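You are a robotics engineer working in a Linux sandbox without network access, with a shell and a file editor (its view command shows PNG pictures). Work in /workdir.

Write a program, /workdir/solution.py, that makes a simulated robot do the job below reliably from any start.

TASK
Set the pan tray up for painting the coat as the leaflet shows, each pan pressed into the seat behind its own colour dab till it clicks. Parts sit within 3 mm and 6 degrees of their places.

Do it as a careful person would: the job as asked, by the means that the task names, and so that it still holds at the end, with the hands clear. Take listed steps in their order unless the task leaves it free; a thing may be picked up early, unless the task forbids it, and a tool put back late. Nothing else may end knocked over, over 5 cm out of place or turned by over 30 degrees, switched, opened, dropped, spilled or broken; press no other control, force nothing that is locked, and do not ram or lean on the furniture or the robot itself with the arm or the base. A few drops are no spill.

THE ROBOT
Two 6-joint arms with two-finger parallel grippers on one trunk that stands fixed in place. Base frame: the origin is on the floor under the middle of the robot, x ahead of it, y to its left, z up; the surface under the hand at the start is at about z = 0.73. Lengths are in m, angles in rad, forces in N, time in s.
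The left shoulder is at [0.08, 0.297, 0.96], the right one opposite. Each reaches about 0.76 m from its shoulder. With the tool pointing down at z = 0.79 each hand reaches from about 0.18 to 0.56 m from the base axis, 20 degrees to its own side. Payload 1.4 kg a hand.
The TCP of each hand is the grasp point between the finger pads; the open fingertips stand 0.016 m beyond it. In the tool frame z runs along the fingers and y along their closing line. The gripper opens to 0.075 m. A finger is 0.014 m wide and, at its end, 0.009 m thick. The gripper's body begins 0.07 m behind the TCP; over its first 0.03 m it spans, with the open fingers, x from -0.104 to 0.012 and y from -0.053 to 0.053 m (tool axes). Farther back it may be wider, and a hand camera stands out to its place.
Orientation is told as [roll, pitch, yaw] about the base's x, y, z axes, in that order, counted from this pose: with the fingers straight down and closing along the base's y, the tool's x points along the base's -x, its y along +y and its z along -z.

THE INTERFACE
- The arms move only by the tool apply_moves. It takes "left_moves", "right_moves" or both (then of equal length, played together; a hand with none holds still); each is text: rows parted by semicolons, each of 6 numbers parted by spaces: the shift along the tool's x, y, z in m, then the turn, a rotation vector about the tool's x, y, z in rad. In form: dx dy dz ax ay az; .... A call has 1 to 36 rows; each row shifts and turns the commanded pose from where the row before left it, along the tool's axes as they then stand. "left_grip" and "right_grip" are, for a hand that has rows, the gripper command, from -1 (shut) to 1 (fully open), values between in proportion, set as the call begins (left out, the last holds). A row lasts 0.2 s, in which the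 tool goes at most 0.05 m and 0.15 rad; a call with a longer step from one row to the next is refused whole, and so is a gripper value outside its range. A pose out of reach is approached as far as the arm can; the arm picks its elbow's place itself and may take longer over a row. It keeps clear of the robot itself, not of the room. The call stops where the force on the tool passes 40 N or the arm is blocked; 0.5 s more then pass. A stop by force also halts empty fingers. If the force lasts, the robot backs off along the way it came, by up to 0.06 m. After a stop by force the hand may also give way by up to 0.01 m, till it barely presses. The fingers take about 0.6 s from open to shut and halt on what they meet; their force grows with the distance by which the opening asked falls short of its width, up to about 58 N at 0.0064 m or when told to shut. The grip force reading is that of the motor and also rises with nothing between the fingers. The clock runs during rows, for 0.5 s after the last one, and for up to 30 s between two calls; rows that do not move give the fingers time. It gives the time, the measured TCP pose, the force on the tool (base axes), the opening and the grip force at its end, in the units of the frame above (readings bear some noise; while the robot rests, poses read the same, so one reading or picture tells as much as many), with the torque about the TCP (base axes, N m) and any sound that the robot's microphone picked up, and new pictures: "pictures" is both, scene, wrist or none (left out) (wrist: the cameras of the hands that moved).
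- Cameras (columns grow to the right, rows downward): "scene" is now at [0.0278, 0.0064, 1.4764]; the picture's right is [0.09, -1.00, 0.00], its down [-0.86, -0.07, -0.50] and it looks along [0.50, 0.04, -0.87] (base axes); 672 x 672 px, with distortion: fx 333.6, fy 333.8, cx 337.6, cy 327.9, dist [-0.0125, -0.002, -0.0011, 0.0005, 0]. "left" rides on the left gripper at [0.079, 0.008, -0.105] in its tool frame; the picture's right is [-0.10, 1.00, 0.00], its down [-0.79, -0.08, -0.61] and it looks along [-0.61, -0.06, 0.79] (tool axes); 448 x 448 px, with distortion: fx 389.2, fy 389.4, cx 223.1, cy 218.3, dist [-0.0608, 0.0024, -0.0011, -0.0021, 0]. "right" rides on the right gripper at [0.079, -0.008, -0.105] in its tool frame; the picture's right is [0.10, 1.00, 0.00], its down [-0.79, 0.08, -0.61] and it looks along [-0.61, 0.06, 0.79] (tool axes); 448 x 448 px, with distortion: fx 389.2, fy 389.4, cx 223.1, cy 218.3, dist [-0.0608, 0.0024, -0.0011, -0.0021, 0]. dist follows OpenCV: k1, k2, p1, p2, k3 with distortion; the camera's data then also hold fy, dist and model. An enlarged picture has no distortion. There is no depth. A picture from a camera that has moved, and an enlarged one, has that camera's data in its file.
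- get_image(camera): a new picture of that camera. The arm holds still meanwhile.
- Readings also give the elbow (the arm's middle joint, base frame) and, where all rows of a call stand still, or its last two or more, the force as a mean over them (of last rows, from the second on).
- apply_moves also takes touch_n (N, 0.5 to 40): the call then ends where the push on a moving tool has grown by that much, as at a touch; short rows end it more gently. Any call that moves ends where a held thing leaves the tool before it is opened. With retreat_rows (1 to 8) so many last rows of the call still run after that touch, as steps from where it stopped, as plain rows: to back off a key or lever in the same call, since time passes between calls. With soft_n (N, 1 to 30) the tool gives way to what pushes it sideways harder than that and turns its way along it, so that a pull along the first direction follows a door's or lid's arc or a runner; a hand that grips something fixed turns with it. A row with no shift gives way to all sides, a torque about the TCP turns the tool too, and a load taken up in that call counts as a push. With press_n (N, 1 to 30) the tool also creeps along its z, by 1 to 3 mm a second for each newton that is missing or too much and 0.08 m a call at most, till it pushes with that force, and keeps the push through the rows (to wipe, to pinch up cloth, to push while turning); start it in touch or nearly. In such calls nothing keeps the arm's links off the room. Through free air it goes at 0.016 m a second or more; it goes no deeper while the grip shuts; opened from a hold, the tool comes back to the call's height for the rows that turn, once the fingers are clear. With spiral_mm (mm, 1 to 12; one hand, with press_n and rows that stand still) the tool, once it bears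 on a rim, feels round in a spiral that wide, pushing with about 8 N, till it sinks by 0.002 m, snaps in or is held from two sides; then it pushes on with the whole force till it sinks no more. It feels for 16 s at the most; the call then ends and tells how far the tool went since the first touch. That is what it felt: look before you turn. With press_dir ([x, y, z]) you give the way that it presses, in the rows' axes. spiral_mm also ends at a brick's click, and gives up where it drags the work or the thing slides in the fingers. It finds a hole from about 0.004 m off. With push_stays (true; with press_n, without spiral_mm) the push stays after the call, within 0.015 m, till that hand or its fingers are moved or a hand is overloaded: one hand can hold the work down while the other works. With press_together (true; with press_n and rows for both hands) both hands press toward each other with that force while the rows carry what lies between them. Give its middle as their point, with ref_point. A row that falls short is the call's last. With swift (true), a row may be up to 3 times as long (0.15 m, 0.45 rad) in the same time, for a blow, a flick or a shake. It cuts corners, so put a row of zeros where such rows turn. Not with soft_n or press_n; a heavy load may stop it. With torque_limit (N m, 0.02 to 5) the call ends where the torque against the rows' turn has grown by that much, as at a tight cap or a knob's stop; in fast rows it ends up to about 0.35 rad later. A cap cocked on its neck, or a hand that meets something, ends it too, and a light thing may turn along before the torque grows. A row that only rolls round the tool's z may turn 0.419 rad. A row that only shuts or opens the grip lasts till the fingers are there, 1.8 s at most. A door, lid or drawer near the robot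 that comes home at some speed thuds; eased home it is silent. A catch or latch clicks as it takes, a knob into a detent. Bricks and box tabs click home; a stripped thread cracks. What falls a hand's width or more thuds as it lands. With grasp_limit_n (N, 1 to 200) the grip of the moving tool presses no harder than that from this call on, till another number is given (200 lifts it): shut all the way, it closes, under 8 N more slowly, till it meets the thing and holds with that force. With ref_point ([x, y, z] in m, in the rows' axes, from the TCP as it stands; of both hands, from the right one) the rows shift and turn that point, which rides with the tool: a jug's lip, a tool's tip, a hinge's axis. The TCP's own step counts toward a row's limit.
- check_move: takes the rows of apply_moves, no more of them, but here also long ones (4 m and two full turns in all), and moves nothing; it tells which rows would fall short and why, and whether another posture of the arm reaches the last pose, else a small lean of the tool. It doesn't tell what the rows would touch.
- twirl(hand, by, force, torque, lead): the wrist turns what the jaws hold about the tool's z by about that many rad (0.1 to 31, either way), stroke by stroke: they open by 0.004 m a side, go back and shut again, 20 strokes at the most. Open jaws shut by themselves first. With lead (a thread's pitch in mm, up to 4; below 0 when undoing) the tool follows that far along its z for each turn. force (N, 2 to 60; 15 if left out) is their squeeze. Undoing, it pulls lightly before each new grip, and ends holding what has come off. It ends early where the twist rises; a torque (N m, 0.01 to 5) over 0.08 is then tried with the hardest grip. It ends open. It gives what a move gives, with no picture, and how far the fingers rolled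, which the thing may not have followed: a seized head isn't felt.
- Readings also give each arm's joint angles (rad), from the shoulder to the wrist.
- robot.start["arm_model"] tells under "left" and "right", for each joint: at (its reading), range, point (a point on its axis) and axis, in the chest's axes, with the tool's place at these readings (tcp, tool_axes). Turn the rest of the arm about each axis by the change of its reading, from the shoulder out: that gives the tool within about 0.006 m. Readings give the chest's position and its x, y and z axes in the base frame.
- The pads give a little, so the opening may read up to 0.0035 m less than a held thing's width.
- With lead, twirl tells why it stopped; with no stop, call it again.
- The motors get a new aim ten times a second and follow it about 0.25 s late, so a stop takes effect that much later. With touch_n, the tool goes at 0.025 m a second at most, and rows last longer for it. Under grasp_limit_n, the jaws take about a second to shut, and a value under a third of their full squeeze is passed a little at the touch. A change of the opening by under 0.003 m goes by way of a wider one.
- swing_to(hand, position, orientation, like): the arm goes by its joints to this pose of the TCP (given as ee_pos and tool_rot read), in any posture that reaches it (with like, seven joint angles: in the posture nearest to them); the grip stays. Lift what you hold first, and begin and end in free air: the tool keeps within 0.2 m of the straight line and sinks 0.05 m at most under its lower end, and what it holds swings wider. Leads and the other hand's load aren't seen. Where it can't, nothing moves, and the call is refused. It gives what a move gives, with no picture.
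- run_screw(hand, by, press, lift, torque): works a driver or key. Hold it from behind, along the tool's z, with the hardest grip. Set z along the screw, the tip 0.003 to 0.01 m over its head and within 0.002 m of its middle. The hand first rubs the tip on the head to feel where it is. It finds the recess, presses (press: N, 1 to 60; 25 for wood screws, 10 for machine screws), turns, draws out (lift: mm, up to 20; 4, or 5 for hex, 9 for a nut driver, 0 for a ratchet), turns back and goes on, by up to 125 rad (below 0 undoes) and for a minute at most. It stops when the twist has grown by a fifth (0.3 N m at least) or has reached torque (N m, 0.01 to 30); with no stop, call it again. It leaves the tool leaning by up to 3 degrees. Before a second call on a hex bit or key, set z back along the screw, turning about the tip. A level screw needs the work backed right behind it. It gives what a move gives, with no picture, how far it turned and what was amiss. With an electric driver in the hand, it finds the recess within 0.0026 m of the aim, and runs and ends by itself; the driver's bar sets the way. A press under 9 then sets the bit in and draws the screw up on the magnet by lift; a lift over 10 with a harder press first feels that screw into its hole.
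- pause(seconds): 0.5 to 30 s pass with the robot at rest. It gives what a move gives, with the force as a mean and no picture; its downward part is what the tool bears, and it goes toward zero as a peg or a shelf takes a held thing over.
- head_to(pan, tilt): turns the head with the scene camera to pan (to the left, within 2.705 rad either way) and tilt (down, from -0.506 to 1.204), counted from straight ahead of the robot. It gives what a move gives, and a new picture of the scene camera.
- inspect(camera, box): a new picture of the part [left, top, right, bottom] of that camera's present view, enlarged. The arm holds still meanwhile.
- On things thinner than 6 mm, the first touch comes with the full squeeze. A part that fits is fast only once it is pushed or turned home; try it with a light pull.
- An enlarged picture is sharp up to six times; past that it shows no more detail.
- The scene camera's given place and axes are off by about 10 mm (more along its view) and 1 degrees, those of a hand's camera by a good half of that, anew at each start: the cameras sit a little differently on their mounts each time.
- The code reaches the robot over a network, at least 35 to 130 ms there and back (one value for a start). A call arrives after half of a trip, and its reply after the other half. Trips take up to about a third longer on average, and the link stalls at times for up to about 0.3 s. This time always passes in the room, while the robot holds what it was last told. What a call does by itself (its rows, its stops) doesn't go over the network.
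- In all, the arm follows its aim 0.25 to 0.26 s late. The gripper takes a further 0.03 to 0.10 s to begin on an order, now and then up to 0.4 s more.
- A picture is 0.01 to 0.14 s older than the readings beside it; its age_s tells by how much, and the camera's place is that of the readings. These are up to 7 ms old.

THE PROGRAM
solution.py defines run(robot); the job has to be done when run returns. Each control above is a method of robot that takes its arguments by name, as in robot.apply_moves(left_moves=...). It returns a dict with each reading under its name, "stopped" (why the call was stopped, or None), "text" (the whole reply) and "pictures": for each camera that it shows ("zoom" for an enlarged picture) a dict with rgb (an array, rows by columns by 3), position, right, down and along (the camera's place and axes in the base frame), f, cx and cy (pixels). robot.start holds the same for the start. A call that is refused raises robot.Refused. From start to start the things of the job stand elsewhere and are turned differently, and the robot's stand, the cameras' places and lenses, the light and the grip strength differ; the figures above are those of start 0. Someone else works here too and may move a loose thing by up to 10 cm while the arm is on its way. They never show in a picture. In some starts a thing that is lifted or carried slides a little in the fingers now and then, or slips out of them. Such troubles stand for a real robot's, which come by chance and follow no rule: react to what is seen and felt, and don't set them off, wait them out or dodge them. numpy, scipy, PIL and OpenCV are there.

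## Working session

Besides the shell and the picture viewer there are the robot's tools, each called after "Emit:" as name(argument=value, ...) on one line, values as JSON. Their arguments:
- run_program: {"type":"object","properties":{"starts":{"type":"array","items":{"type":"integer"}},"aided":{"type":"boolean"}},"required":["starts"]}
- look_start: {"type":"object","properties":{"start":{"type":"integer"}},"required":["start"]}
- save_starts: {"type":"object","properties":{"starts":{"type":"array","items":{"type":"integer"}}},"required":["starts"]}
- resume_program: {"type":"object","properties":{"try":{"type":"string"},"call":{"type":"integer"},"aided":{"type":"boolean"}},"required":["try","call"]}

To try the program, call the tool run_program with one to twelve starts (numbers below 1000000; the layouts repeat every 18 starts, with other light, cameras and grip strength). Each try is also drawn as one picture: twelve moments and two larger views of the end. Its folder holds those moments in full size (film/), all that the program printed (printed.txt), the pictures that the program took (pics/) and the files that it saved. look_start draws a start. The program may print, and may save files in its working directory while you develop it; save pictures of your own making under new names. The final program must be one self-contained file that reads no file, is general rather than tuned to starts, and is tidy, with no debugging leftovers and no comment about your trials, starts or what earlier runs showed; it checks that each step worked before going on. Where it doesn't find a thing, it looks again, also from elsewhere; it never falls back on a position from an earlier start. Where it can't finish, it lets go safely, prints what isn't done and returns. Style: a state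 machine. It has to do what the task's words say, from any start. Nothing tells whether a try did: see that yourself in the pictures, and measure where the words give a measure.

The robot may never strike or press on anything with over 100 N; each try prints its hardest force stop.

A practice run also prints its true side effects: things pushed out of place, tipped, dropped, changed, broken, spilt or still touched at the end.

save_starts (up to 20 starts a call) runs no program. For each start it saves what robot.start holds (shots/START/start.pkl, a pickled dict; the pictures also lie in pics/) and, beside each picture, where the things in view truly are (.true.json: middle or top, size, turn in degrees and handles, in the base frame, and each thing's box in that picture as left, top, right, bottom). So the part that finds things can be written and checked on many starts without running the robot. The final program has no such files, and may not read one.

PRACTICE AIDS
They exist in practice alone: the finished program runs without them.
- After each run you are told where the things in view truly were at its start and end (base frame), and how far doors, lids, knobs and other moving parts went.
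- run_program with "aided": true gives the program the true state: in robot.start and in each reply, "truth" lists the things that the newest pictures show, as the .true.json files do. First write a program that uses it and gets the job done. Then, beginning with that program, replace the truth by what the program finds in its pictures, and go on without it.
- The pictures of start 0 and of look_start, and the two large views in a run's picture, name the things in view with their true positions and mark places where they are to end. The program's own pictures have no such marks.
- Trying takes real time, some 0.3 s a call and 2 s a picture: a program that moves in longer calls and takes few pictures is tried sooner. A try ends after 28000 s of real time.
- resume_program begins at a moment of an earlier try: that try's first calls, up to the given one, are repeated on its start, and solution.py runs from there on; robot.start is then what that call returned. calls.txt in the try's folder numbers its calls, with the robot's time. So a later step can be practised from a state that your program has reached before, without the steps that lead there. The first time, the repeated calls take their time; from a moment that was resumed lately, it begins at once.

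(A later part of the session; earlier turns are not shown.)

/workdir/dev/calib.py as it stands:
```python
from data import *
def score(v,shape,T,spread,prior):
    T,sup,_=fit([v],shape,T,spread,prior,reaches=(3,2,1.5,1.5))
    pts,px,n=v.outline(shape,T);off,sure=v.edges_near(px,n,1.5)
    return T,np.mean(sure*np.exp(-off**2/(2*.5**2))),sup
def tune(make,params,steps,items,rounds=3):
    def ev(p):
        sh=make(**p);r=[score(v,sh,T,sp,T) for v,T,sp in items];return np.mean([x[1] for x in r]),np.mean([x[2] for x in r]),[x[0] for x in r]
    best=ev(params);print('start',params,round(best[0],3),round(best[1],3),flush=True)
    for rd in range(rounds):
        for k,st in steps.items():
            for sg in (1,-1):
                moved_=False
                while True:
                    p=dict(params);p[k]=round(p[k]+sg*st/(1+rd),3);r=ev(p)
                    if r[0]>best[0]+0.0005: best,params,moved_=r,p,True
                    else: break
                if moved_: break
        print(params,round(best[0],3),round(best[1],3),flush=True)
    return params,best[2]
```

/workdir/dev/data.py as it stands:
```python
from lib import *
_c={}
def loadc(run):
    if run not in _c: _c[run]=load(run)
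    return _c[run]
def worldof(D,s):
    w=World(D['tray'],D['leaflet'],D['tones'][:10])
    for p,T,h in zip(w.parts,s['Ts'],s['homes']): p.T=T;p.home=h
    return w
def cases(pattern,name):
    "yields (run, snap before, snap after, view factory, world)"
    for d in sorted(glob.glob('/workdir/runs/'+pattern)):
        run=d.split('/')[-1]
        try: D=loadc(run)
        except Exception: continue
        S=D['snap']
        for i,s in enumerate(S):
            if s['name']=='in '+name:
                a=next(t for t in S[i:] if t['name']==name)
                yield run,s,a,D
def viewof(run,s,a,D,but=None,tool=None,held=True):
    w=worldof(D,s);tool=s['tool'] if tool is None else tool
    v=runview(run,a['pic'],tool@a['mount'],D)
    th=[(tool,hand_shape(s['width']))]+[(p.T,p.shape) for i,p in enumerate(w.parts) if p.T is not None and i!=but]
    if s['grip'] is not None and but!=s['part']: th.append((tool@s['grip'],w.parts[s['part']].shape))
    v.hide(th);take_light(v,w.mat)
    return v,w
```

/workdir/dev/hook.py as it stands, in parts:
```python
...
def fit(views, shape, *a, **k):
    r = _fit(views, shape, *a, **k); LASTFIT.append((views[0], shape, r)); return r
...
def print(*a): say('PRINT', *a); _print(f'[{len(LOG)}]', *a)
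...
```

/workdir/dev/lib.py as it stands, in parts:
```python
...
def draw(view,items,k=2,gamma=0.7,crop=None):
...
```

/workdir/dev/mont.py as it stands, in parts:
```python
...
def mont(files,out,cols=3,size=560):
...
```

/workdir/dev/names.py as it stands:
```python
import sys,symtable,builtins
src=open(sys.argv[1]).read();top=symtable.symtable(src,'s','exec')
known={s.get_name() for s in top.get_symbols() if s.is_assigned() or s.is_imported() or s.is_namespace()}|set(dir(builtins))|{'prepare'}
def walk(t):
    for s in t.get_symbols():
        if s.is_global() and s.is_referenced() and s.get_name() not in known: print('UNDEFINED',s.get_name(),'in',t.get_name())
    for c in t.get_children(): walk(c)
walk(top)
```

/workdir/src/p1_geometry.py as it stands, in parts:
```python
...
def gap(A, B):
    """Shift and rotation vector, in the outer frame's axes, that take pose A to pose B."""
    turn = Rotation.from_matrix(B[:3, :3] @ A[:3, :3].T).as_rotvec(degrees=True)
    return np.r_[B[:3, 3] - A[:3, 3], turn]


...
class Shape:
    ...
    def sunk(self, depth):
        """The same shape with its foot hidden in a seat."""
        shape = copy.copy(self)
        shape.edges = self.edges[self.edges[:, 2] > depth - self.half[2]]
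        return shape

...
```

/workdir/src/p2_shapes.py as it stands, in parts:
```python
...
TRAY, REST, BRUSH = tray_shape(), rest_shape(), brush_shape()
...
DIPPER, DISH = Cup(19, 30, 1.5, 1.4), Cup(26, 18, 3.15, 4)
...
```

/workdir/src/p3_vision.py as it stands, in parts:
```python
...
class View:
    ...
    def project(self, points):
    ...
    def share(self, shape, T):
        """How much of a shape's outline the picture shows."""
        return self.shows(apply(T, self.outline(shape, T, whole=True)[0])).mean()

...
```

View /tmp/a.png

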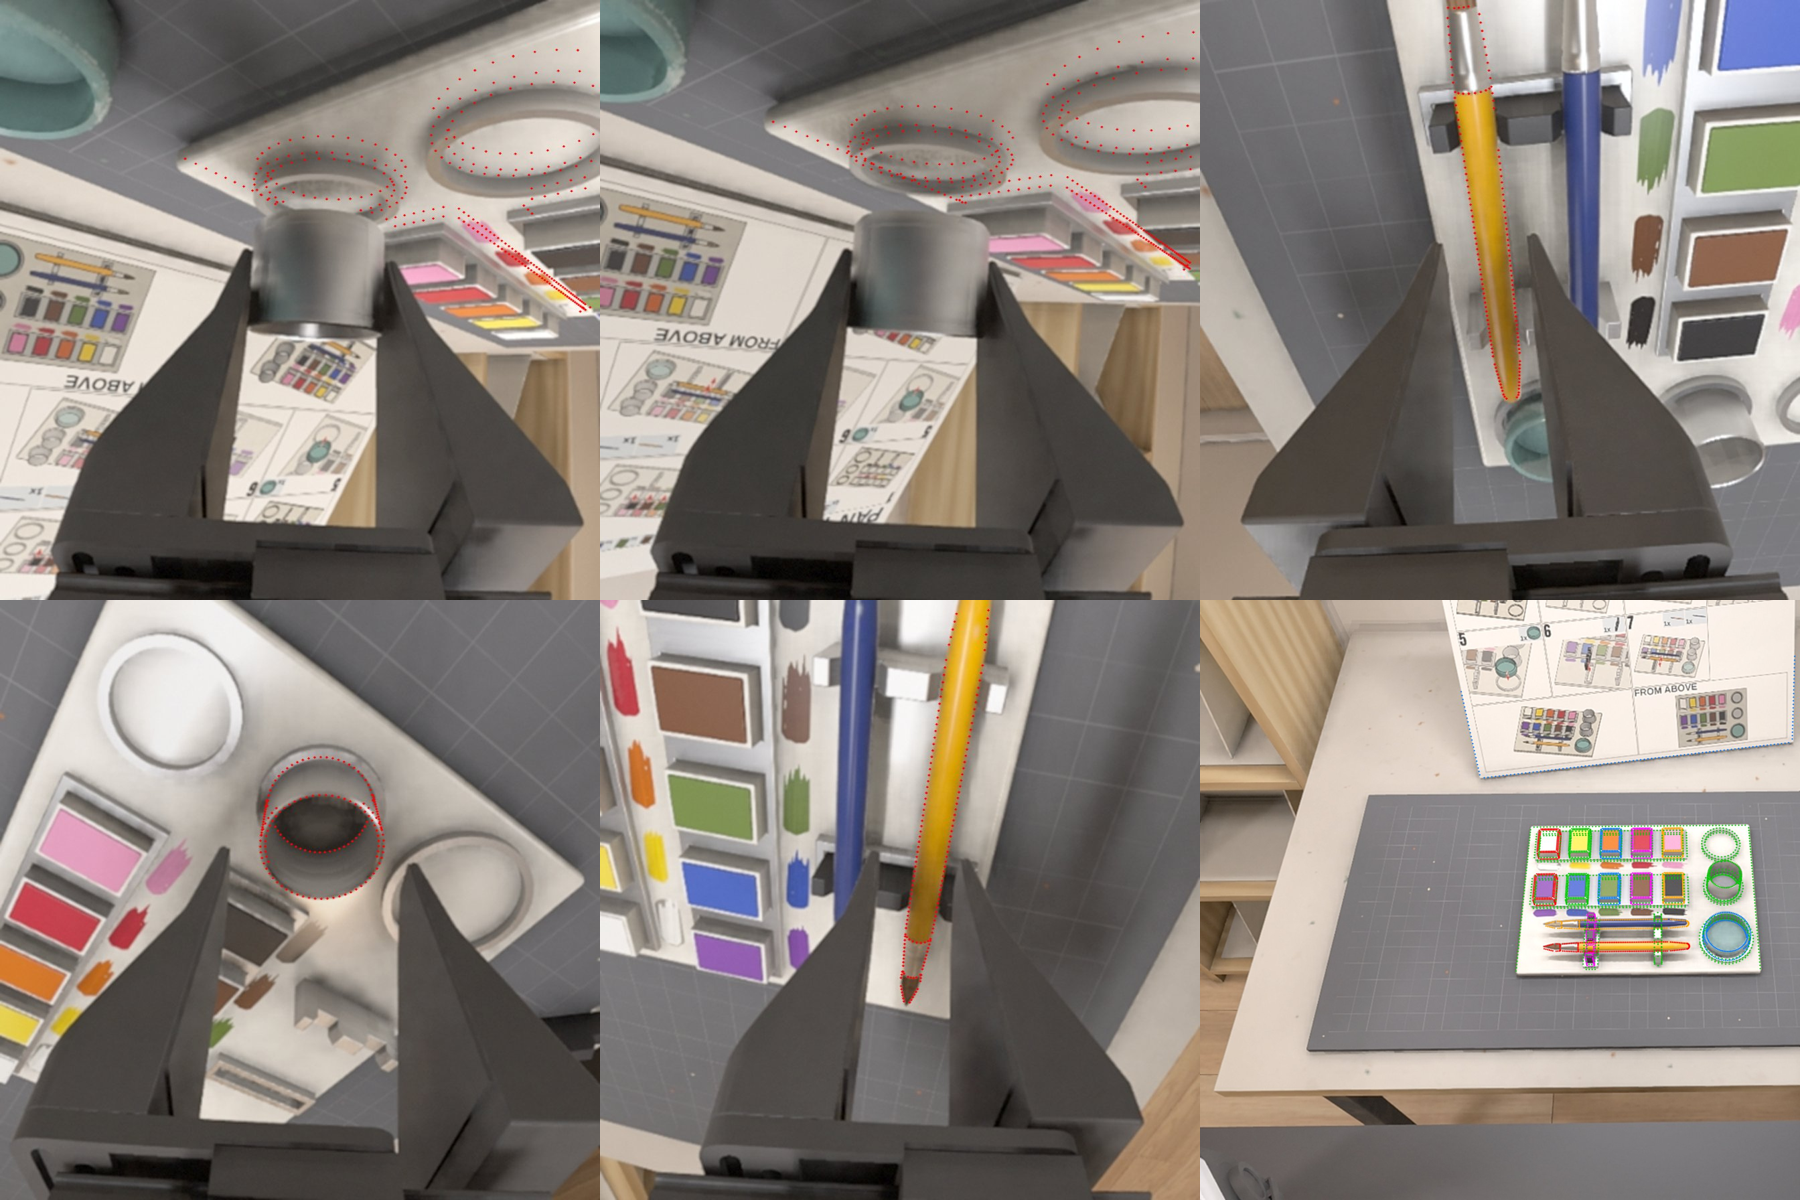

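```bash
cd /workdir/dev; cat > t16.py <<'E'
from calib import *
mode=sys.argv[1];items=[];n=0;ks=(10,11) if mode=='dipper' else (12,)
for run,s,a,D in cases('015*','take_bearing'):
    for k in ks:
        if a['homes'][k] and a['part']!=k or a['part']==k and a['grip'] is None and a['Ts'][k] is not None and a['Ts'][k][2,3]>756:
            v,w=viewof(run,a,a,D,but=k);p=w.parts[k]
            if v.share(p.shape,p.goal)>.9 and fit([v],TRAY,w.tray,(.1,.1,.1,.03,.03,.03),reaches=(1.5,))[1]>.75: items.append((v,p.goal,(.25,.25,.05,.1,.1,1)))
items=items[::len(items)//28+1];print(len(items))
base=dict(radius=19,height=30,wall=1.5,floor=1.4) if mode=='dipper' else dict(radius=26,height=18,wall=3.15,floor=4)
S=DIPPER if mode=='dipper' else DISH
print(np.round([gap(T,fit([v],S.sunk(4.7),T,(2,2,4,5,5,5))[0])[2] for v,T,_ in items],1))
mont([draw(v,[(S.sunk(4.7),fit([v],S.sunk(4.7),T,sp)[0])],k=5,crop=(*v.project(T[:3,3]),70)) for v,T,sp in items[::len(items)//8]][:8],f'/tmp/{mode}.png',4,480)
E
export OMP_NUM_THREADS=1; python3 t16.py dish > /tmp/o1 & python3 t16.py dipper; wait; cat /tmp/o1
```

```text
20
[ 3.1  3.1  1.8  3.5  3.1  2.2  2.8  2.1  3.1  1.6  0.1  0.7  1.5  1.1  0.8  0.2  0.2  0.3 -2.   3.3]
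0
[]Traceback (most recent call last):
  File "/workdir/dev/t16.py", line 12, in <module>
    mont([draw(v,[(S.sunk(4.7),fit([v],S.sunk(4.7),T,sp)[0])],k=5,crop=(*v.project(T[:3,3]),70)) for v,T,sp in items[::len(items)//8]][:8],f'/tmp/{mode}.png',4,480)
                                                                                                               ~~~~~^^^^^^^^^^^^^^^^^
ValueError: slice step cannot be zero
```

View /tmp/dipper.png

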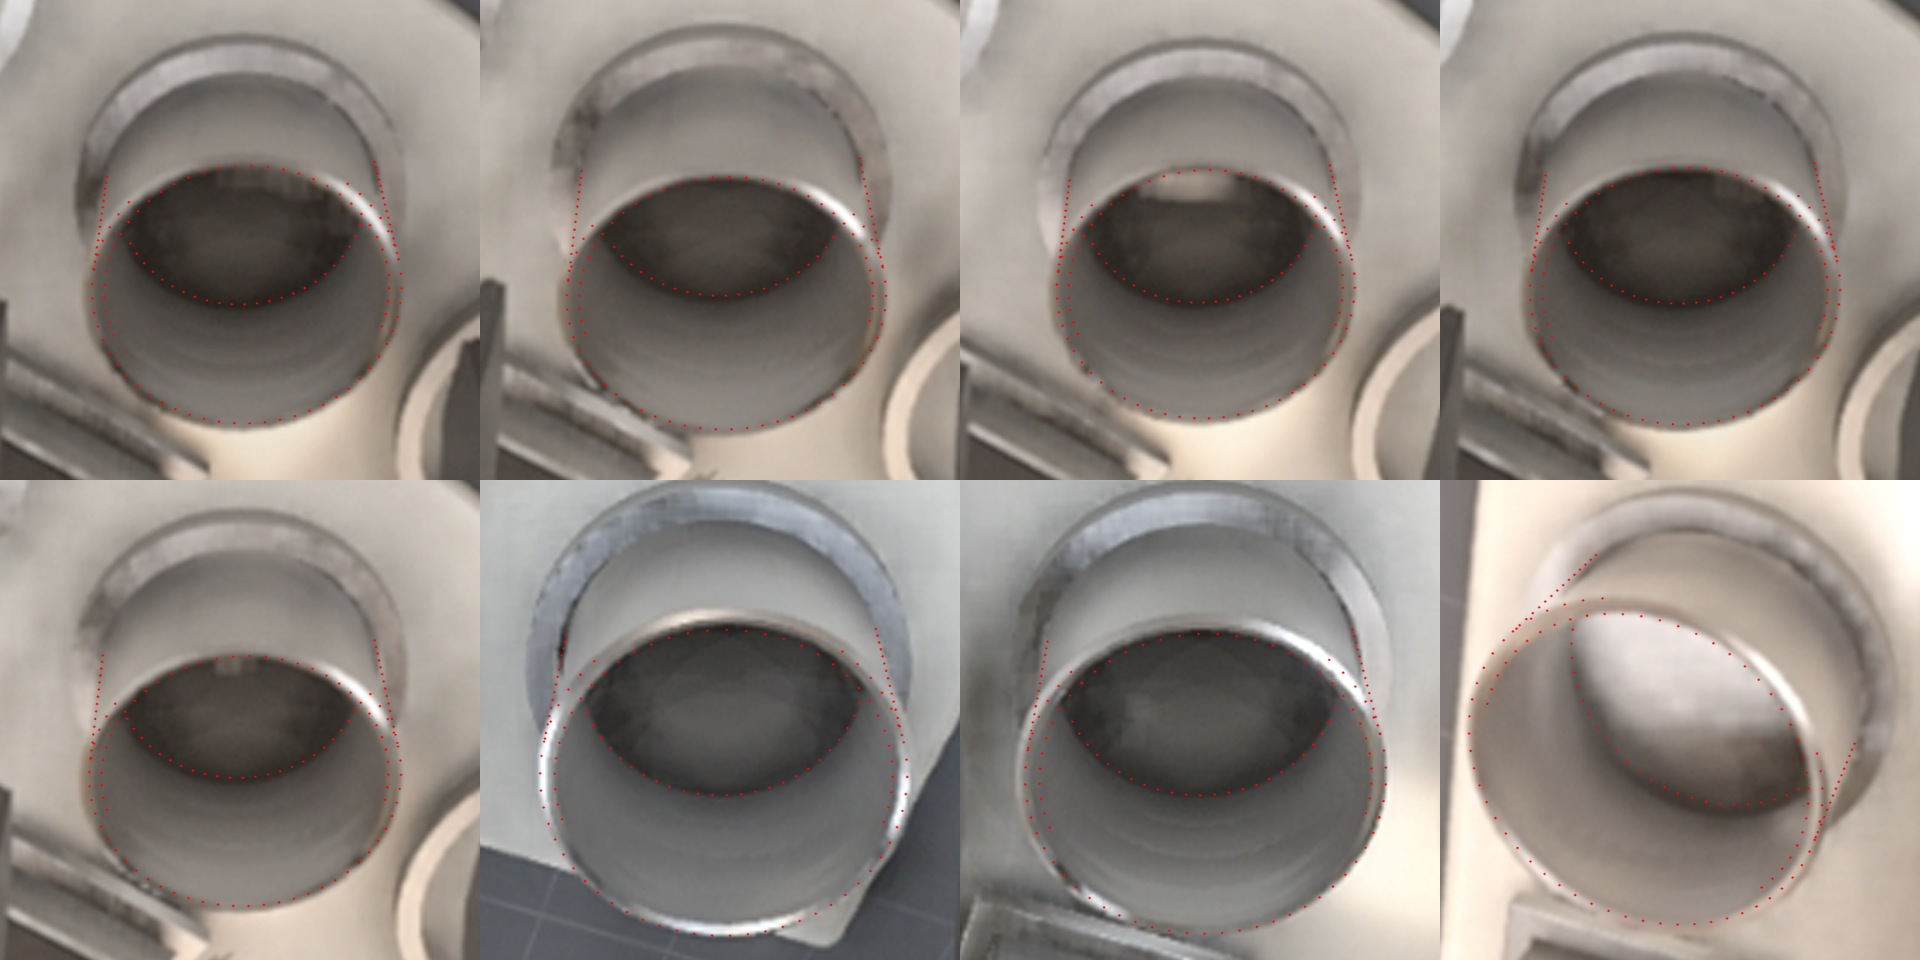

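```bash
cd /workdir; ls; wc -l src/*; cat build.sh; cat src/p1*.py src/p2*.py
```

```text
__pycache__
build.sh
dev
pics
runs
shots
solution.py
src
start0
  205 src/p1_geometry.py
  120 src/p2_shapes.py
  242 src/p3_vision.py
  304 src/p4_world.py
  234 src/p5_arm.py
  101 src/p6_plan.py
  386 src/p7_job.py
 1592 total
#!/bin/bash
# build.sh [final | extra-file]
cd /workdir
if [ "$1" = final ]; then cat src/p*.py > solution.py; else cat src/p*.py dev/hook.py $1 > solution.py; fi
OMP_NUM_THREADS=1 python3 solution.py && python3 dev/names.py solution.py && wc -l solution.py
"""Sets the pan tray up as its leaflet shows.

The scene camera finds the tray and the parts, a planner picks a hand and a hold for each part
(by way of a free spot on the mat where one hold will not do), and the hand's camera steers the
grasp and the insertion. Lengths are in mm and angles in degrees; a pose is a 4 x 4 matrix.
"""
import copy
import itertools

import cv2
import numpy as np
from scipy.optimize import linear_sum_assignment
from scipy.spatial import ConvexHull
from scipy.spatial.transform import Rotation

# ---------------------------------------------------------------------------------- geometry

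X, Y, Z = np.eye(3)
norm = np.linalg.norm


def pose(place=(0, 0, 0), turn=(0, 0, 0)):
    """The pose at a place, turned by a rotation vector or matrix."""
    T = np.eye(4)
    T[:3, 3] = place
    T[:3, :3] = turn if np.ndim(turn) == 2 else Rotation.from_rotvec(turn, degrees=True).as_matrix()
    return T


def spin(axis, angle):
    return pose(turn=axis * angle)


def inv(T):
    return np.linalg.inv(T)


def apply(T, points):
    """Points carried by a pose, or by each of a stack of poses."""
    return points @ np.swapaxes(T[..., :3, :3], -1, -2) + T[..., None, :3, 3]


def gap(A, B):
    """Shift and rotation vector, in the outer frame's axes, that take pose A to pose B."""
    turn = Rotation.from_matrix(B[:3, :3] @ A[:3, :3].T).as_rotvec(degrees=True)
    return np.r_[B[:3, 3] - A[:3, 3], turn]


def moved(T, by):
    return pose(T[:3, 3] + by[:3], pose(turn=by[3:])[:3, :3] @ T[:3, :3])


def raised(T, height):
    return pose(Z * height) @ T


def tilt(T):
    return np.degrees(np.arccos(np.clip(T[..., 2, 2], -1, 1)))


def corners(low, high):
    return np.array(list(itertools.product(*zip(low, high))), float)


def circle(centre, radius, count):
    angle = np.arange(count) * 2 * np.pi / count
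    return np.add(centre, radius * np.c_[np.cos(angle), np.sin(angle), 0 * angle])


def hull(points):
    """The planes of the convex solid round some points, repeated to a fixed count."""
    planes = np.unique(ConvexHull(points).equations.round(6), axis=0)
    return np.resize(planes, (20, 4))


def hidden(points, eye, solids, swell):
    """Which points lie behind one of the convex solids, swollen by so much, as seen from the eye."""
    if not len(solids):
        return np.zeros(len(points), bool)
    solids = np.asarray(solids)
    start = np.einsum("pi,sji->psj", points, solids[..., :3]) + solids[..., 3] - swell
    end = solids[..., :3] @ eye + solids[..., 3] - swell
    cross = start / np.where(start == end, 1e-9, start - end)
    enter = np.where(start >= end, cross, 0).max(2)
    leave = np.where(start < end, cross, 1).min(2)
    return (np.maximum(enter, 0) < np.minimum(leave, 1)).any(1)


class Shape:
    """What a camera can make out of a thing: its edges, its tinted faces and what it hides."""

    def __init__(self, half=(0, 0, 0), step=2.0):
        self.half = np.array(half, float)
        self.step = step
        self.edges = np.zeros((0, 9))       # point, tangent, side from which alone it shows
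        self.lathe = np.zeros((0, 3))       # station on the axis, radius, slope
        self.axis = Z
        self.solids = []
        self.skin = np.zeros((0, 3))        # where its colour shows
        self.round = False
        self.same = [pose()]                # turns that leave it looking the same
        self.stances = [pose()]             # the ways in which it can lie, the right one first

    def bulk(self):
        """Points all over the outside of the shape."""
        grid = np.array(list(itertools.product(*(np.linspace(-1, 1, int(h / 2.5) + 2) for h in self.half))))
        grid = grid[abs(grid).max(1) == 1]
        if self.round:
            grid[:, :2] *= (abs(grid[:, :2]).max(1) / (norm(grid[:, :2], axis=1) + 1e-9))[:, None]
        return grid * self.half

    def path(self, points, facing=(0, 0, 0)):
        points = np.array(points, float)
            count = max(1, int(norm(b - a) / self.step))
            part = (np.arange(count) + 1.0)[:, None] / (count + 1)
            rest = np.tile(np.r_[(b - a) / norm(b - a), facing], (count, 1))
            self.edges = np.r_[self.edges, np.c_[a + part * (b - a), rest]]

    def frame(self, centre, half_x, half_y, facing=0):
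        """A level rectangle; facing 1 or -1 shows each side from outside or inside only."""
        for out, along in ((X * half_x, Y * half_y), (Y * half_y, X * half_x)):
            for side in (1, -1):
                middle = np.add(centre, side * out)
                self.path([middle - along, middle + along], facing * side * out / norm(out))

    def slab(self, centre, half_y, profile, pieces):
        """A plate from the right half of its outline in x and z, and that of its convex pieces."""
        def faces(points):
            return [np.insert(np.array(points, float), 1, side * half_y, axis=1) + centre for side in (-1, 1)]
        outline = faces(profile + [(-x, z) for x, z in profile[::-1]] + profile[:1])
        for points in outline + list(np.stack(outline, 1)[:-1]):
            self.path(points)
        for piece in pieces:
            right, left = (np.concatenate(faces([(side * x, z) for x, z in piece])) for side in (1, -1))
            self.solids += [hull(np.r_[right, left])] if min(piece)[0] == 0 else [hull(right), hull(left)]

    def ring(self, centre, radius, facing=0):
        out = circle((0, 0, 0), 1, int(2 * np.pi * radius / self.step))
        self.edges = np.r_[self.edges, np.c_[centre + radius * out, np.cross(Z, out), facing * out]]

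    def turned(self, axis, profile):
        """The outline of a round body from its profile of (station, radius)."""
        self.axis = axis
        for a, b in zip(np.array(profile, float), profile[1:]):
            count = max(1, int((b[0] - a[0]) / self.step))
            part = (np.arange(count) + 1.0)[:, None] / (count + 1)
            slope = np.full(count, (b[1] - a[1]) / (b[0] - a[0]))
            self.lathe = np.r_[self.lathe, np.c_[a + part * (b - a), slope]]

    def sunk(self, depth):
        """The same shape with its foot hidden in a seat."""
        shape = copy.copy(self)
        shape.edges = self.edges[self.edges[:, 2] > depth - self.half[2]]
        return shape

    def seen_from(self, eye):
        """Points and tangents of the edges that show from an eye in the shape's own frame."""
        edges = self.edges
        sight = eye - edges[:, :3]
        facing = (sight * edges[:, 6:]).sum(1) / norm(sight, axis=1)
        edges = edges[(facing > 0.1) | ~edges[:, 6:].any(1)]
        found = [edges[~hidden(edges[:, :3], eye, self.solids, -0.2), :6]]
        across = eye - self.axis * (eye @ self.axis)
        station, radius, slope = self.lathe.T[:, :, None]
        cos = (radius + slope * (eye @ self.axis - station)) / (norm(across) + 1e-9)
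        across /= norm(across) + 1e-9
        for side in (1, -1):
            out = cos * across + side * np.sqrt(abs(1 - cos ** 2)) * np.cross(self.axis, across)
            tangent = (self.axis + slope * out) / np.hypot(1, slope)
            found.append(np.c_[station * self.axis + radius * out, tangent][abs(cos[:, 0]) < 0.9])
        found = np.concatenate(found)
        return found[:, :3], found[:, 3:]


class Cup(Shape):
    """A round vessel with a rounded lip."""

    def __init__(self, radius, height, wall, floor):
        super().__init__((radius, radius, height / 2))
        self.wall, self.floor = wall, floor - height / 2
        self.round = True
        self.ring(Z * (0.7 - height / 2), radius - 0.3)
        self.turned(Z, [(-height / 2, radius), (height / 2, radius)])
        self.solids = [hull(np.r_[circle(Z * height / 2, radius, 18), circle(Z * (0.7 - height / 2), radius - 0.3, 18)])]
        self.skin = circle((0, 0, 0), radius * 0.7, 12)
        self.same = [spin(Z, yaw) for yaw in range(0, 360, 15)]
        self.stances += [spin(X, 90), spin(X, 180)]

    def seen_from(self, eye):
        radius, _, top = self.half
        out = circle((0, 0, 0), 1, int(2 * np.pi * radius / self.step))
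        along = np.cross(Z, out)
        lip = out * (radius - self.wall / 2) + Z * (top - self.wall / 2)
        grazing = np.cross(along, eye - lip)
        grazing /= norm(grazing, axis=1)[:, None]
        found = [np.hstack(super().seen_from(eye))]
        for normals in (grazing, -grazing):
            clear = (normals[:, 2] > -0.3) & ((eye[2] > top) | (out @ eye > radius))
            found.append(np.c_[lip + normals * self.wall / 2, along][clear])
        if eye[2] > top:
            floor = out * (radius - self.wall) + Z * self.floor
            mouth = floor + (eye - floor) * (top - self.floor) / (eye[2] - self.floor)
            found.append(np.c_[floor, along][norm(mouth[:, :2], axis=1) < radius - self.wall - 0.5])
        return np.hsplit(np.concatenate(found), 2)
# ------------------------------------------------------------------ the things and their places

MAT_TOP, MAT_THICKNESS = 738.0, 8.0
PLATE = 11.0                                # the tray's floor over the mat
SEATS = [(x, 108.0 - 37 * k) for x in (68.0, 4.0) for k in range(5)]    # the back row first
DAB_BEFORE_SEAT = 27.5
RINGS = [(67.9, -98.1), (7.9, -98.1), (-60.1, -98.1)]
SLOT, FIXED_REST = (-64.2, 52.1), (-64.2, -21.9)
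NOTCH, NOTCH_FLOOR = 14.0, 16.0
BRUSH_MIDDLE = 24.1
# Blocks in the frame of the tray or the mat: x, y, half length, half width, top.
ON_TRAY = [(0, 0, 100, 135, PLATE), (*SEATS[2], 21, 91, PLATE + 3.5), (*SEATS[7], 21, 91, PLATE + 3.5),
           (4, -98, 88, 30, PLATE + 4.7), (*SLOT, 30.6, 8, PLATE + 5.6), (*FIXED_REST, 27, 4, PLATE + 24)]
BRUSH_STANDS = [(x, y) for x in (-124, -64) for y in (-217, -287)]
ON_MAT = [(40, -200, 260, 637, -MAT_THICKNESS), (-10, 0, 170, 350, 0), (20, -295, 31, 8, 6)]
ON_MAT += [(x, y, 12.5, 4, 8) for x, y in BRUSH_STANDS]
POSTS = [(x + side * 9, y, 3.5, 4, 16) for x, y in BRUSH_STANDS for side in (1, -1)]
# Lightness and chroma against the mat.
WHITE, STEEL, BLACK = (0.9, 0.01, 0.03, -0.04), (-0.2, 0.04, 0.01, -0.05), (-0.8, 0.03, 0, -0.03)
TEAL, BLUE, YELLOW = (0.1, -0.15, 0.1, 0.05), (-0.3, -0.3, -0.14, 0.44), (0.15, 0.75, 0.42, -1.17)


def add_rest(shape, centre):
    outer, inner = [(26.9, 11.4), (22.35, 11.4), (19.4, 7.6), (19.4, 3.6)], [(8.6, 3.6), (8.6, 7.6), (5.75, 11.4)]
    shape.slab(centre, 3.9, [(26.9, -12)] + outer + inner,
               [[(0, -12), (26.9, -12), (26.9, 3.6)], [(0, 3.6)] + inner, [(26.9, 3.6)] + outer])


def tray_shape():
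    shape = Shape((100, 135, 35), step=4.0)
    walls = [(seat, 17.3, 12.45, 3.45, -1) for seat in SEATS]
    walls += [(seat, 21.0, 91.1, 3.45, 1) for seat in (SEATS[2], SEATS[7])]
    walls += [(SLOT, 27.5, 4.6, 5.6, -1), (SLOT, 30.6, 8.0, 5.6, 1)]
    for place, half_x, half_y, height, facing in walls:
        shape.frame((*place, PLATE + height), half_x, half_y)
        if half_y > 5:
            shape.frame((*place, PLATE), half_x, half_y, facing)
    for place, bore in zip(RINGS, (19.43, 19.43, 26.43)):
        for radius, facing in ((bore, -1), (bore + 3.55, 1)):
            shape.ring((*place, PLATE + 4.7), radius)
            shape.ring((*place, PLATE), radius, facing)
    add_rest(shape, (*FIXED_REST, PLATE + 12))
    shape.frame((-0.5, 0, PLATE - 0.5), 99.1, 133.9, -1)
    shape.solids.append(hull(corners((-100, -135, 0), (100, 135, PLATE - 0.5))))
    return shape


def pan_shape(painted):
    shape = Shape((17, 12, 7))
    shape.slab((0, 0, 0), 12, [(17, -3.85), (17, 7)], [])
    shape.frame((0, 0, -7), 14, 9)
    shape.solids = [hull(np.r_[corners((-17, -12, -3.85), (17, 12, 7)), corners((-14, -9, -7), (14, 9, 7))])]
    if painted:
        shape.frame((0, 0, 7.1), 15.55, 10.55)
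    shape.skin = np.array([(x, y, 7.0) for x in (-11, 0, 11) for y in (-6, 0, 6)])
    shape.same.append(spin(Z, 180))
    shape.stances += [spin(X, 90), spin(X, 180), spin(Y, 90)]
    return shape


def rest_shape():
    shape = Shape((27, 4, 12))
    add_rest(shape, (0, 0, 0))
    shape.skin = np.array([(x, 0, z) for x in range(-24, 25, 8) for z in (-6, 2)], float)
    shape.same.append(spin(Z, 180))
    shape.stances += [spin(X, 90), spin(X, 180)]
    return shape


def brush_shape():
    shape = Shape((80, 5, 5))
    butt = [(-77 - 3 * np.cos(angle), 3.1 * np.sin(angle)) for angle in np.linspace(0, np.pi / 2, 9)]
    shape.turned(X, butt + [(-58, 4.93), (40, 4.93), (59, 3.7), (66, 4), (79, 0.8)])
    for station, radius in ((40, 5), (59.5, 3.7)):
        hoop = circle((0, 0, station), radius, 20)[:, ::-1]
        for a, b in zip(hoop, np.roll(hoop, 1, axis=0)):
            shape.path([a, b], (a + b) * (0, 1, 1) / (2 * radius))
    shape.solids = [hull(corners((-76, -3, -3), (76, 3, 3)))]
    shape.skin = np.outer(np.arange(-76, 40, 6), X)
    shape.same = [spin(X, roll + flip) for flip in (0, 180) for roll in (0, 10, -10, 20, -20)]
    return shape


def stands_shape():
    shape = Shape()
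    horn = [(11.85, 0), (11.85, 15.5), (8.2, 15.5), (5.4, 11.6), (5.4, 8)]
    for x, y in BRUSH_STANDS:
        shape.slab((x, y, 0), 3.9, horn, [[(0, 0), (11.85, 0), (11.85, 8)], horn])
    return shape


def hand_shape(opening):
    """The fingers and the gripper's body in the tool frame."""
    shape = Shape()
    for side in (1, -1):
        def spot(x, out, z):
            return x, side * (opening / 2 + out), z
        shape.path([spot(8.2, 1.67, 11.2), spot(8.4, 6.18, -15.1), spot(8.6, 22.57, -54.9)])
        if opening > 60:
            shape.path([spot(-2.8, -1.46, 11.2), spot(-41.1, 0.95, -28.9)])
        levels = [[spot(x, out, z) for x in (8.5, back) for out in (inner, outer)] for z, back, inner, outer
                  in ((15, -3, -1, 1.5), (-15, -28, 0, 6.2), (-70, -80, 0, 29))]
        shape.solids += [hull(levels[0] + levels[1]), hull(levels[1] + levels[2])]
    shape.solids.append(hull(corners((-104, -53, -100), (10, 53, -66))))
    return shape


TRAY, REST, BRUSH = tray_shape(), rest_shape(), brush_shape()
PAN, BLANK_PAN = pan_shape(True), pan_shape(False)      # white paint makes no edge in its pan
DIPPER, DISH = Cup(19, 30, 1.5, 1.4), Cup(26, 18, 3.15, 4)
STANDS = stands_shape()
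MAT = Shape((170, 350, 0), step=6.0)
MAT.frame((-10, 0, 0), 170, 350)
TRAY_ON_MAT = Shape(step=8.0)               # as much as a picture of the whole table shows
TRAY_ON_MAT.frame((-10, 0, 0), 170, 350)
TRAY_ON_MAT.frame((0, 0, PLATE - 2), 100, 135)
LEAFLET = Shape((4, 210, 150), step=5.0)    # from the middle of its foot, z up along the sheet
LEAFLET.path([(0, 210, 120), (0, 210, 0), (0, -210, 0), (0, -210, 120)])
LEAFLET_SLANT = 25.0
```

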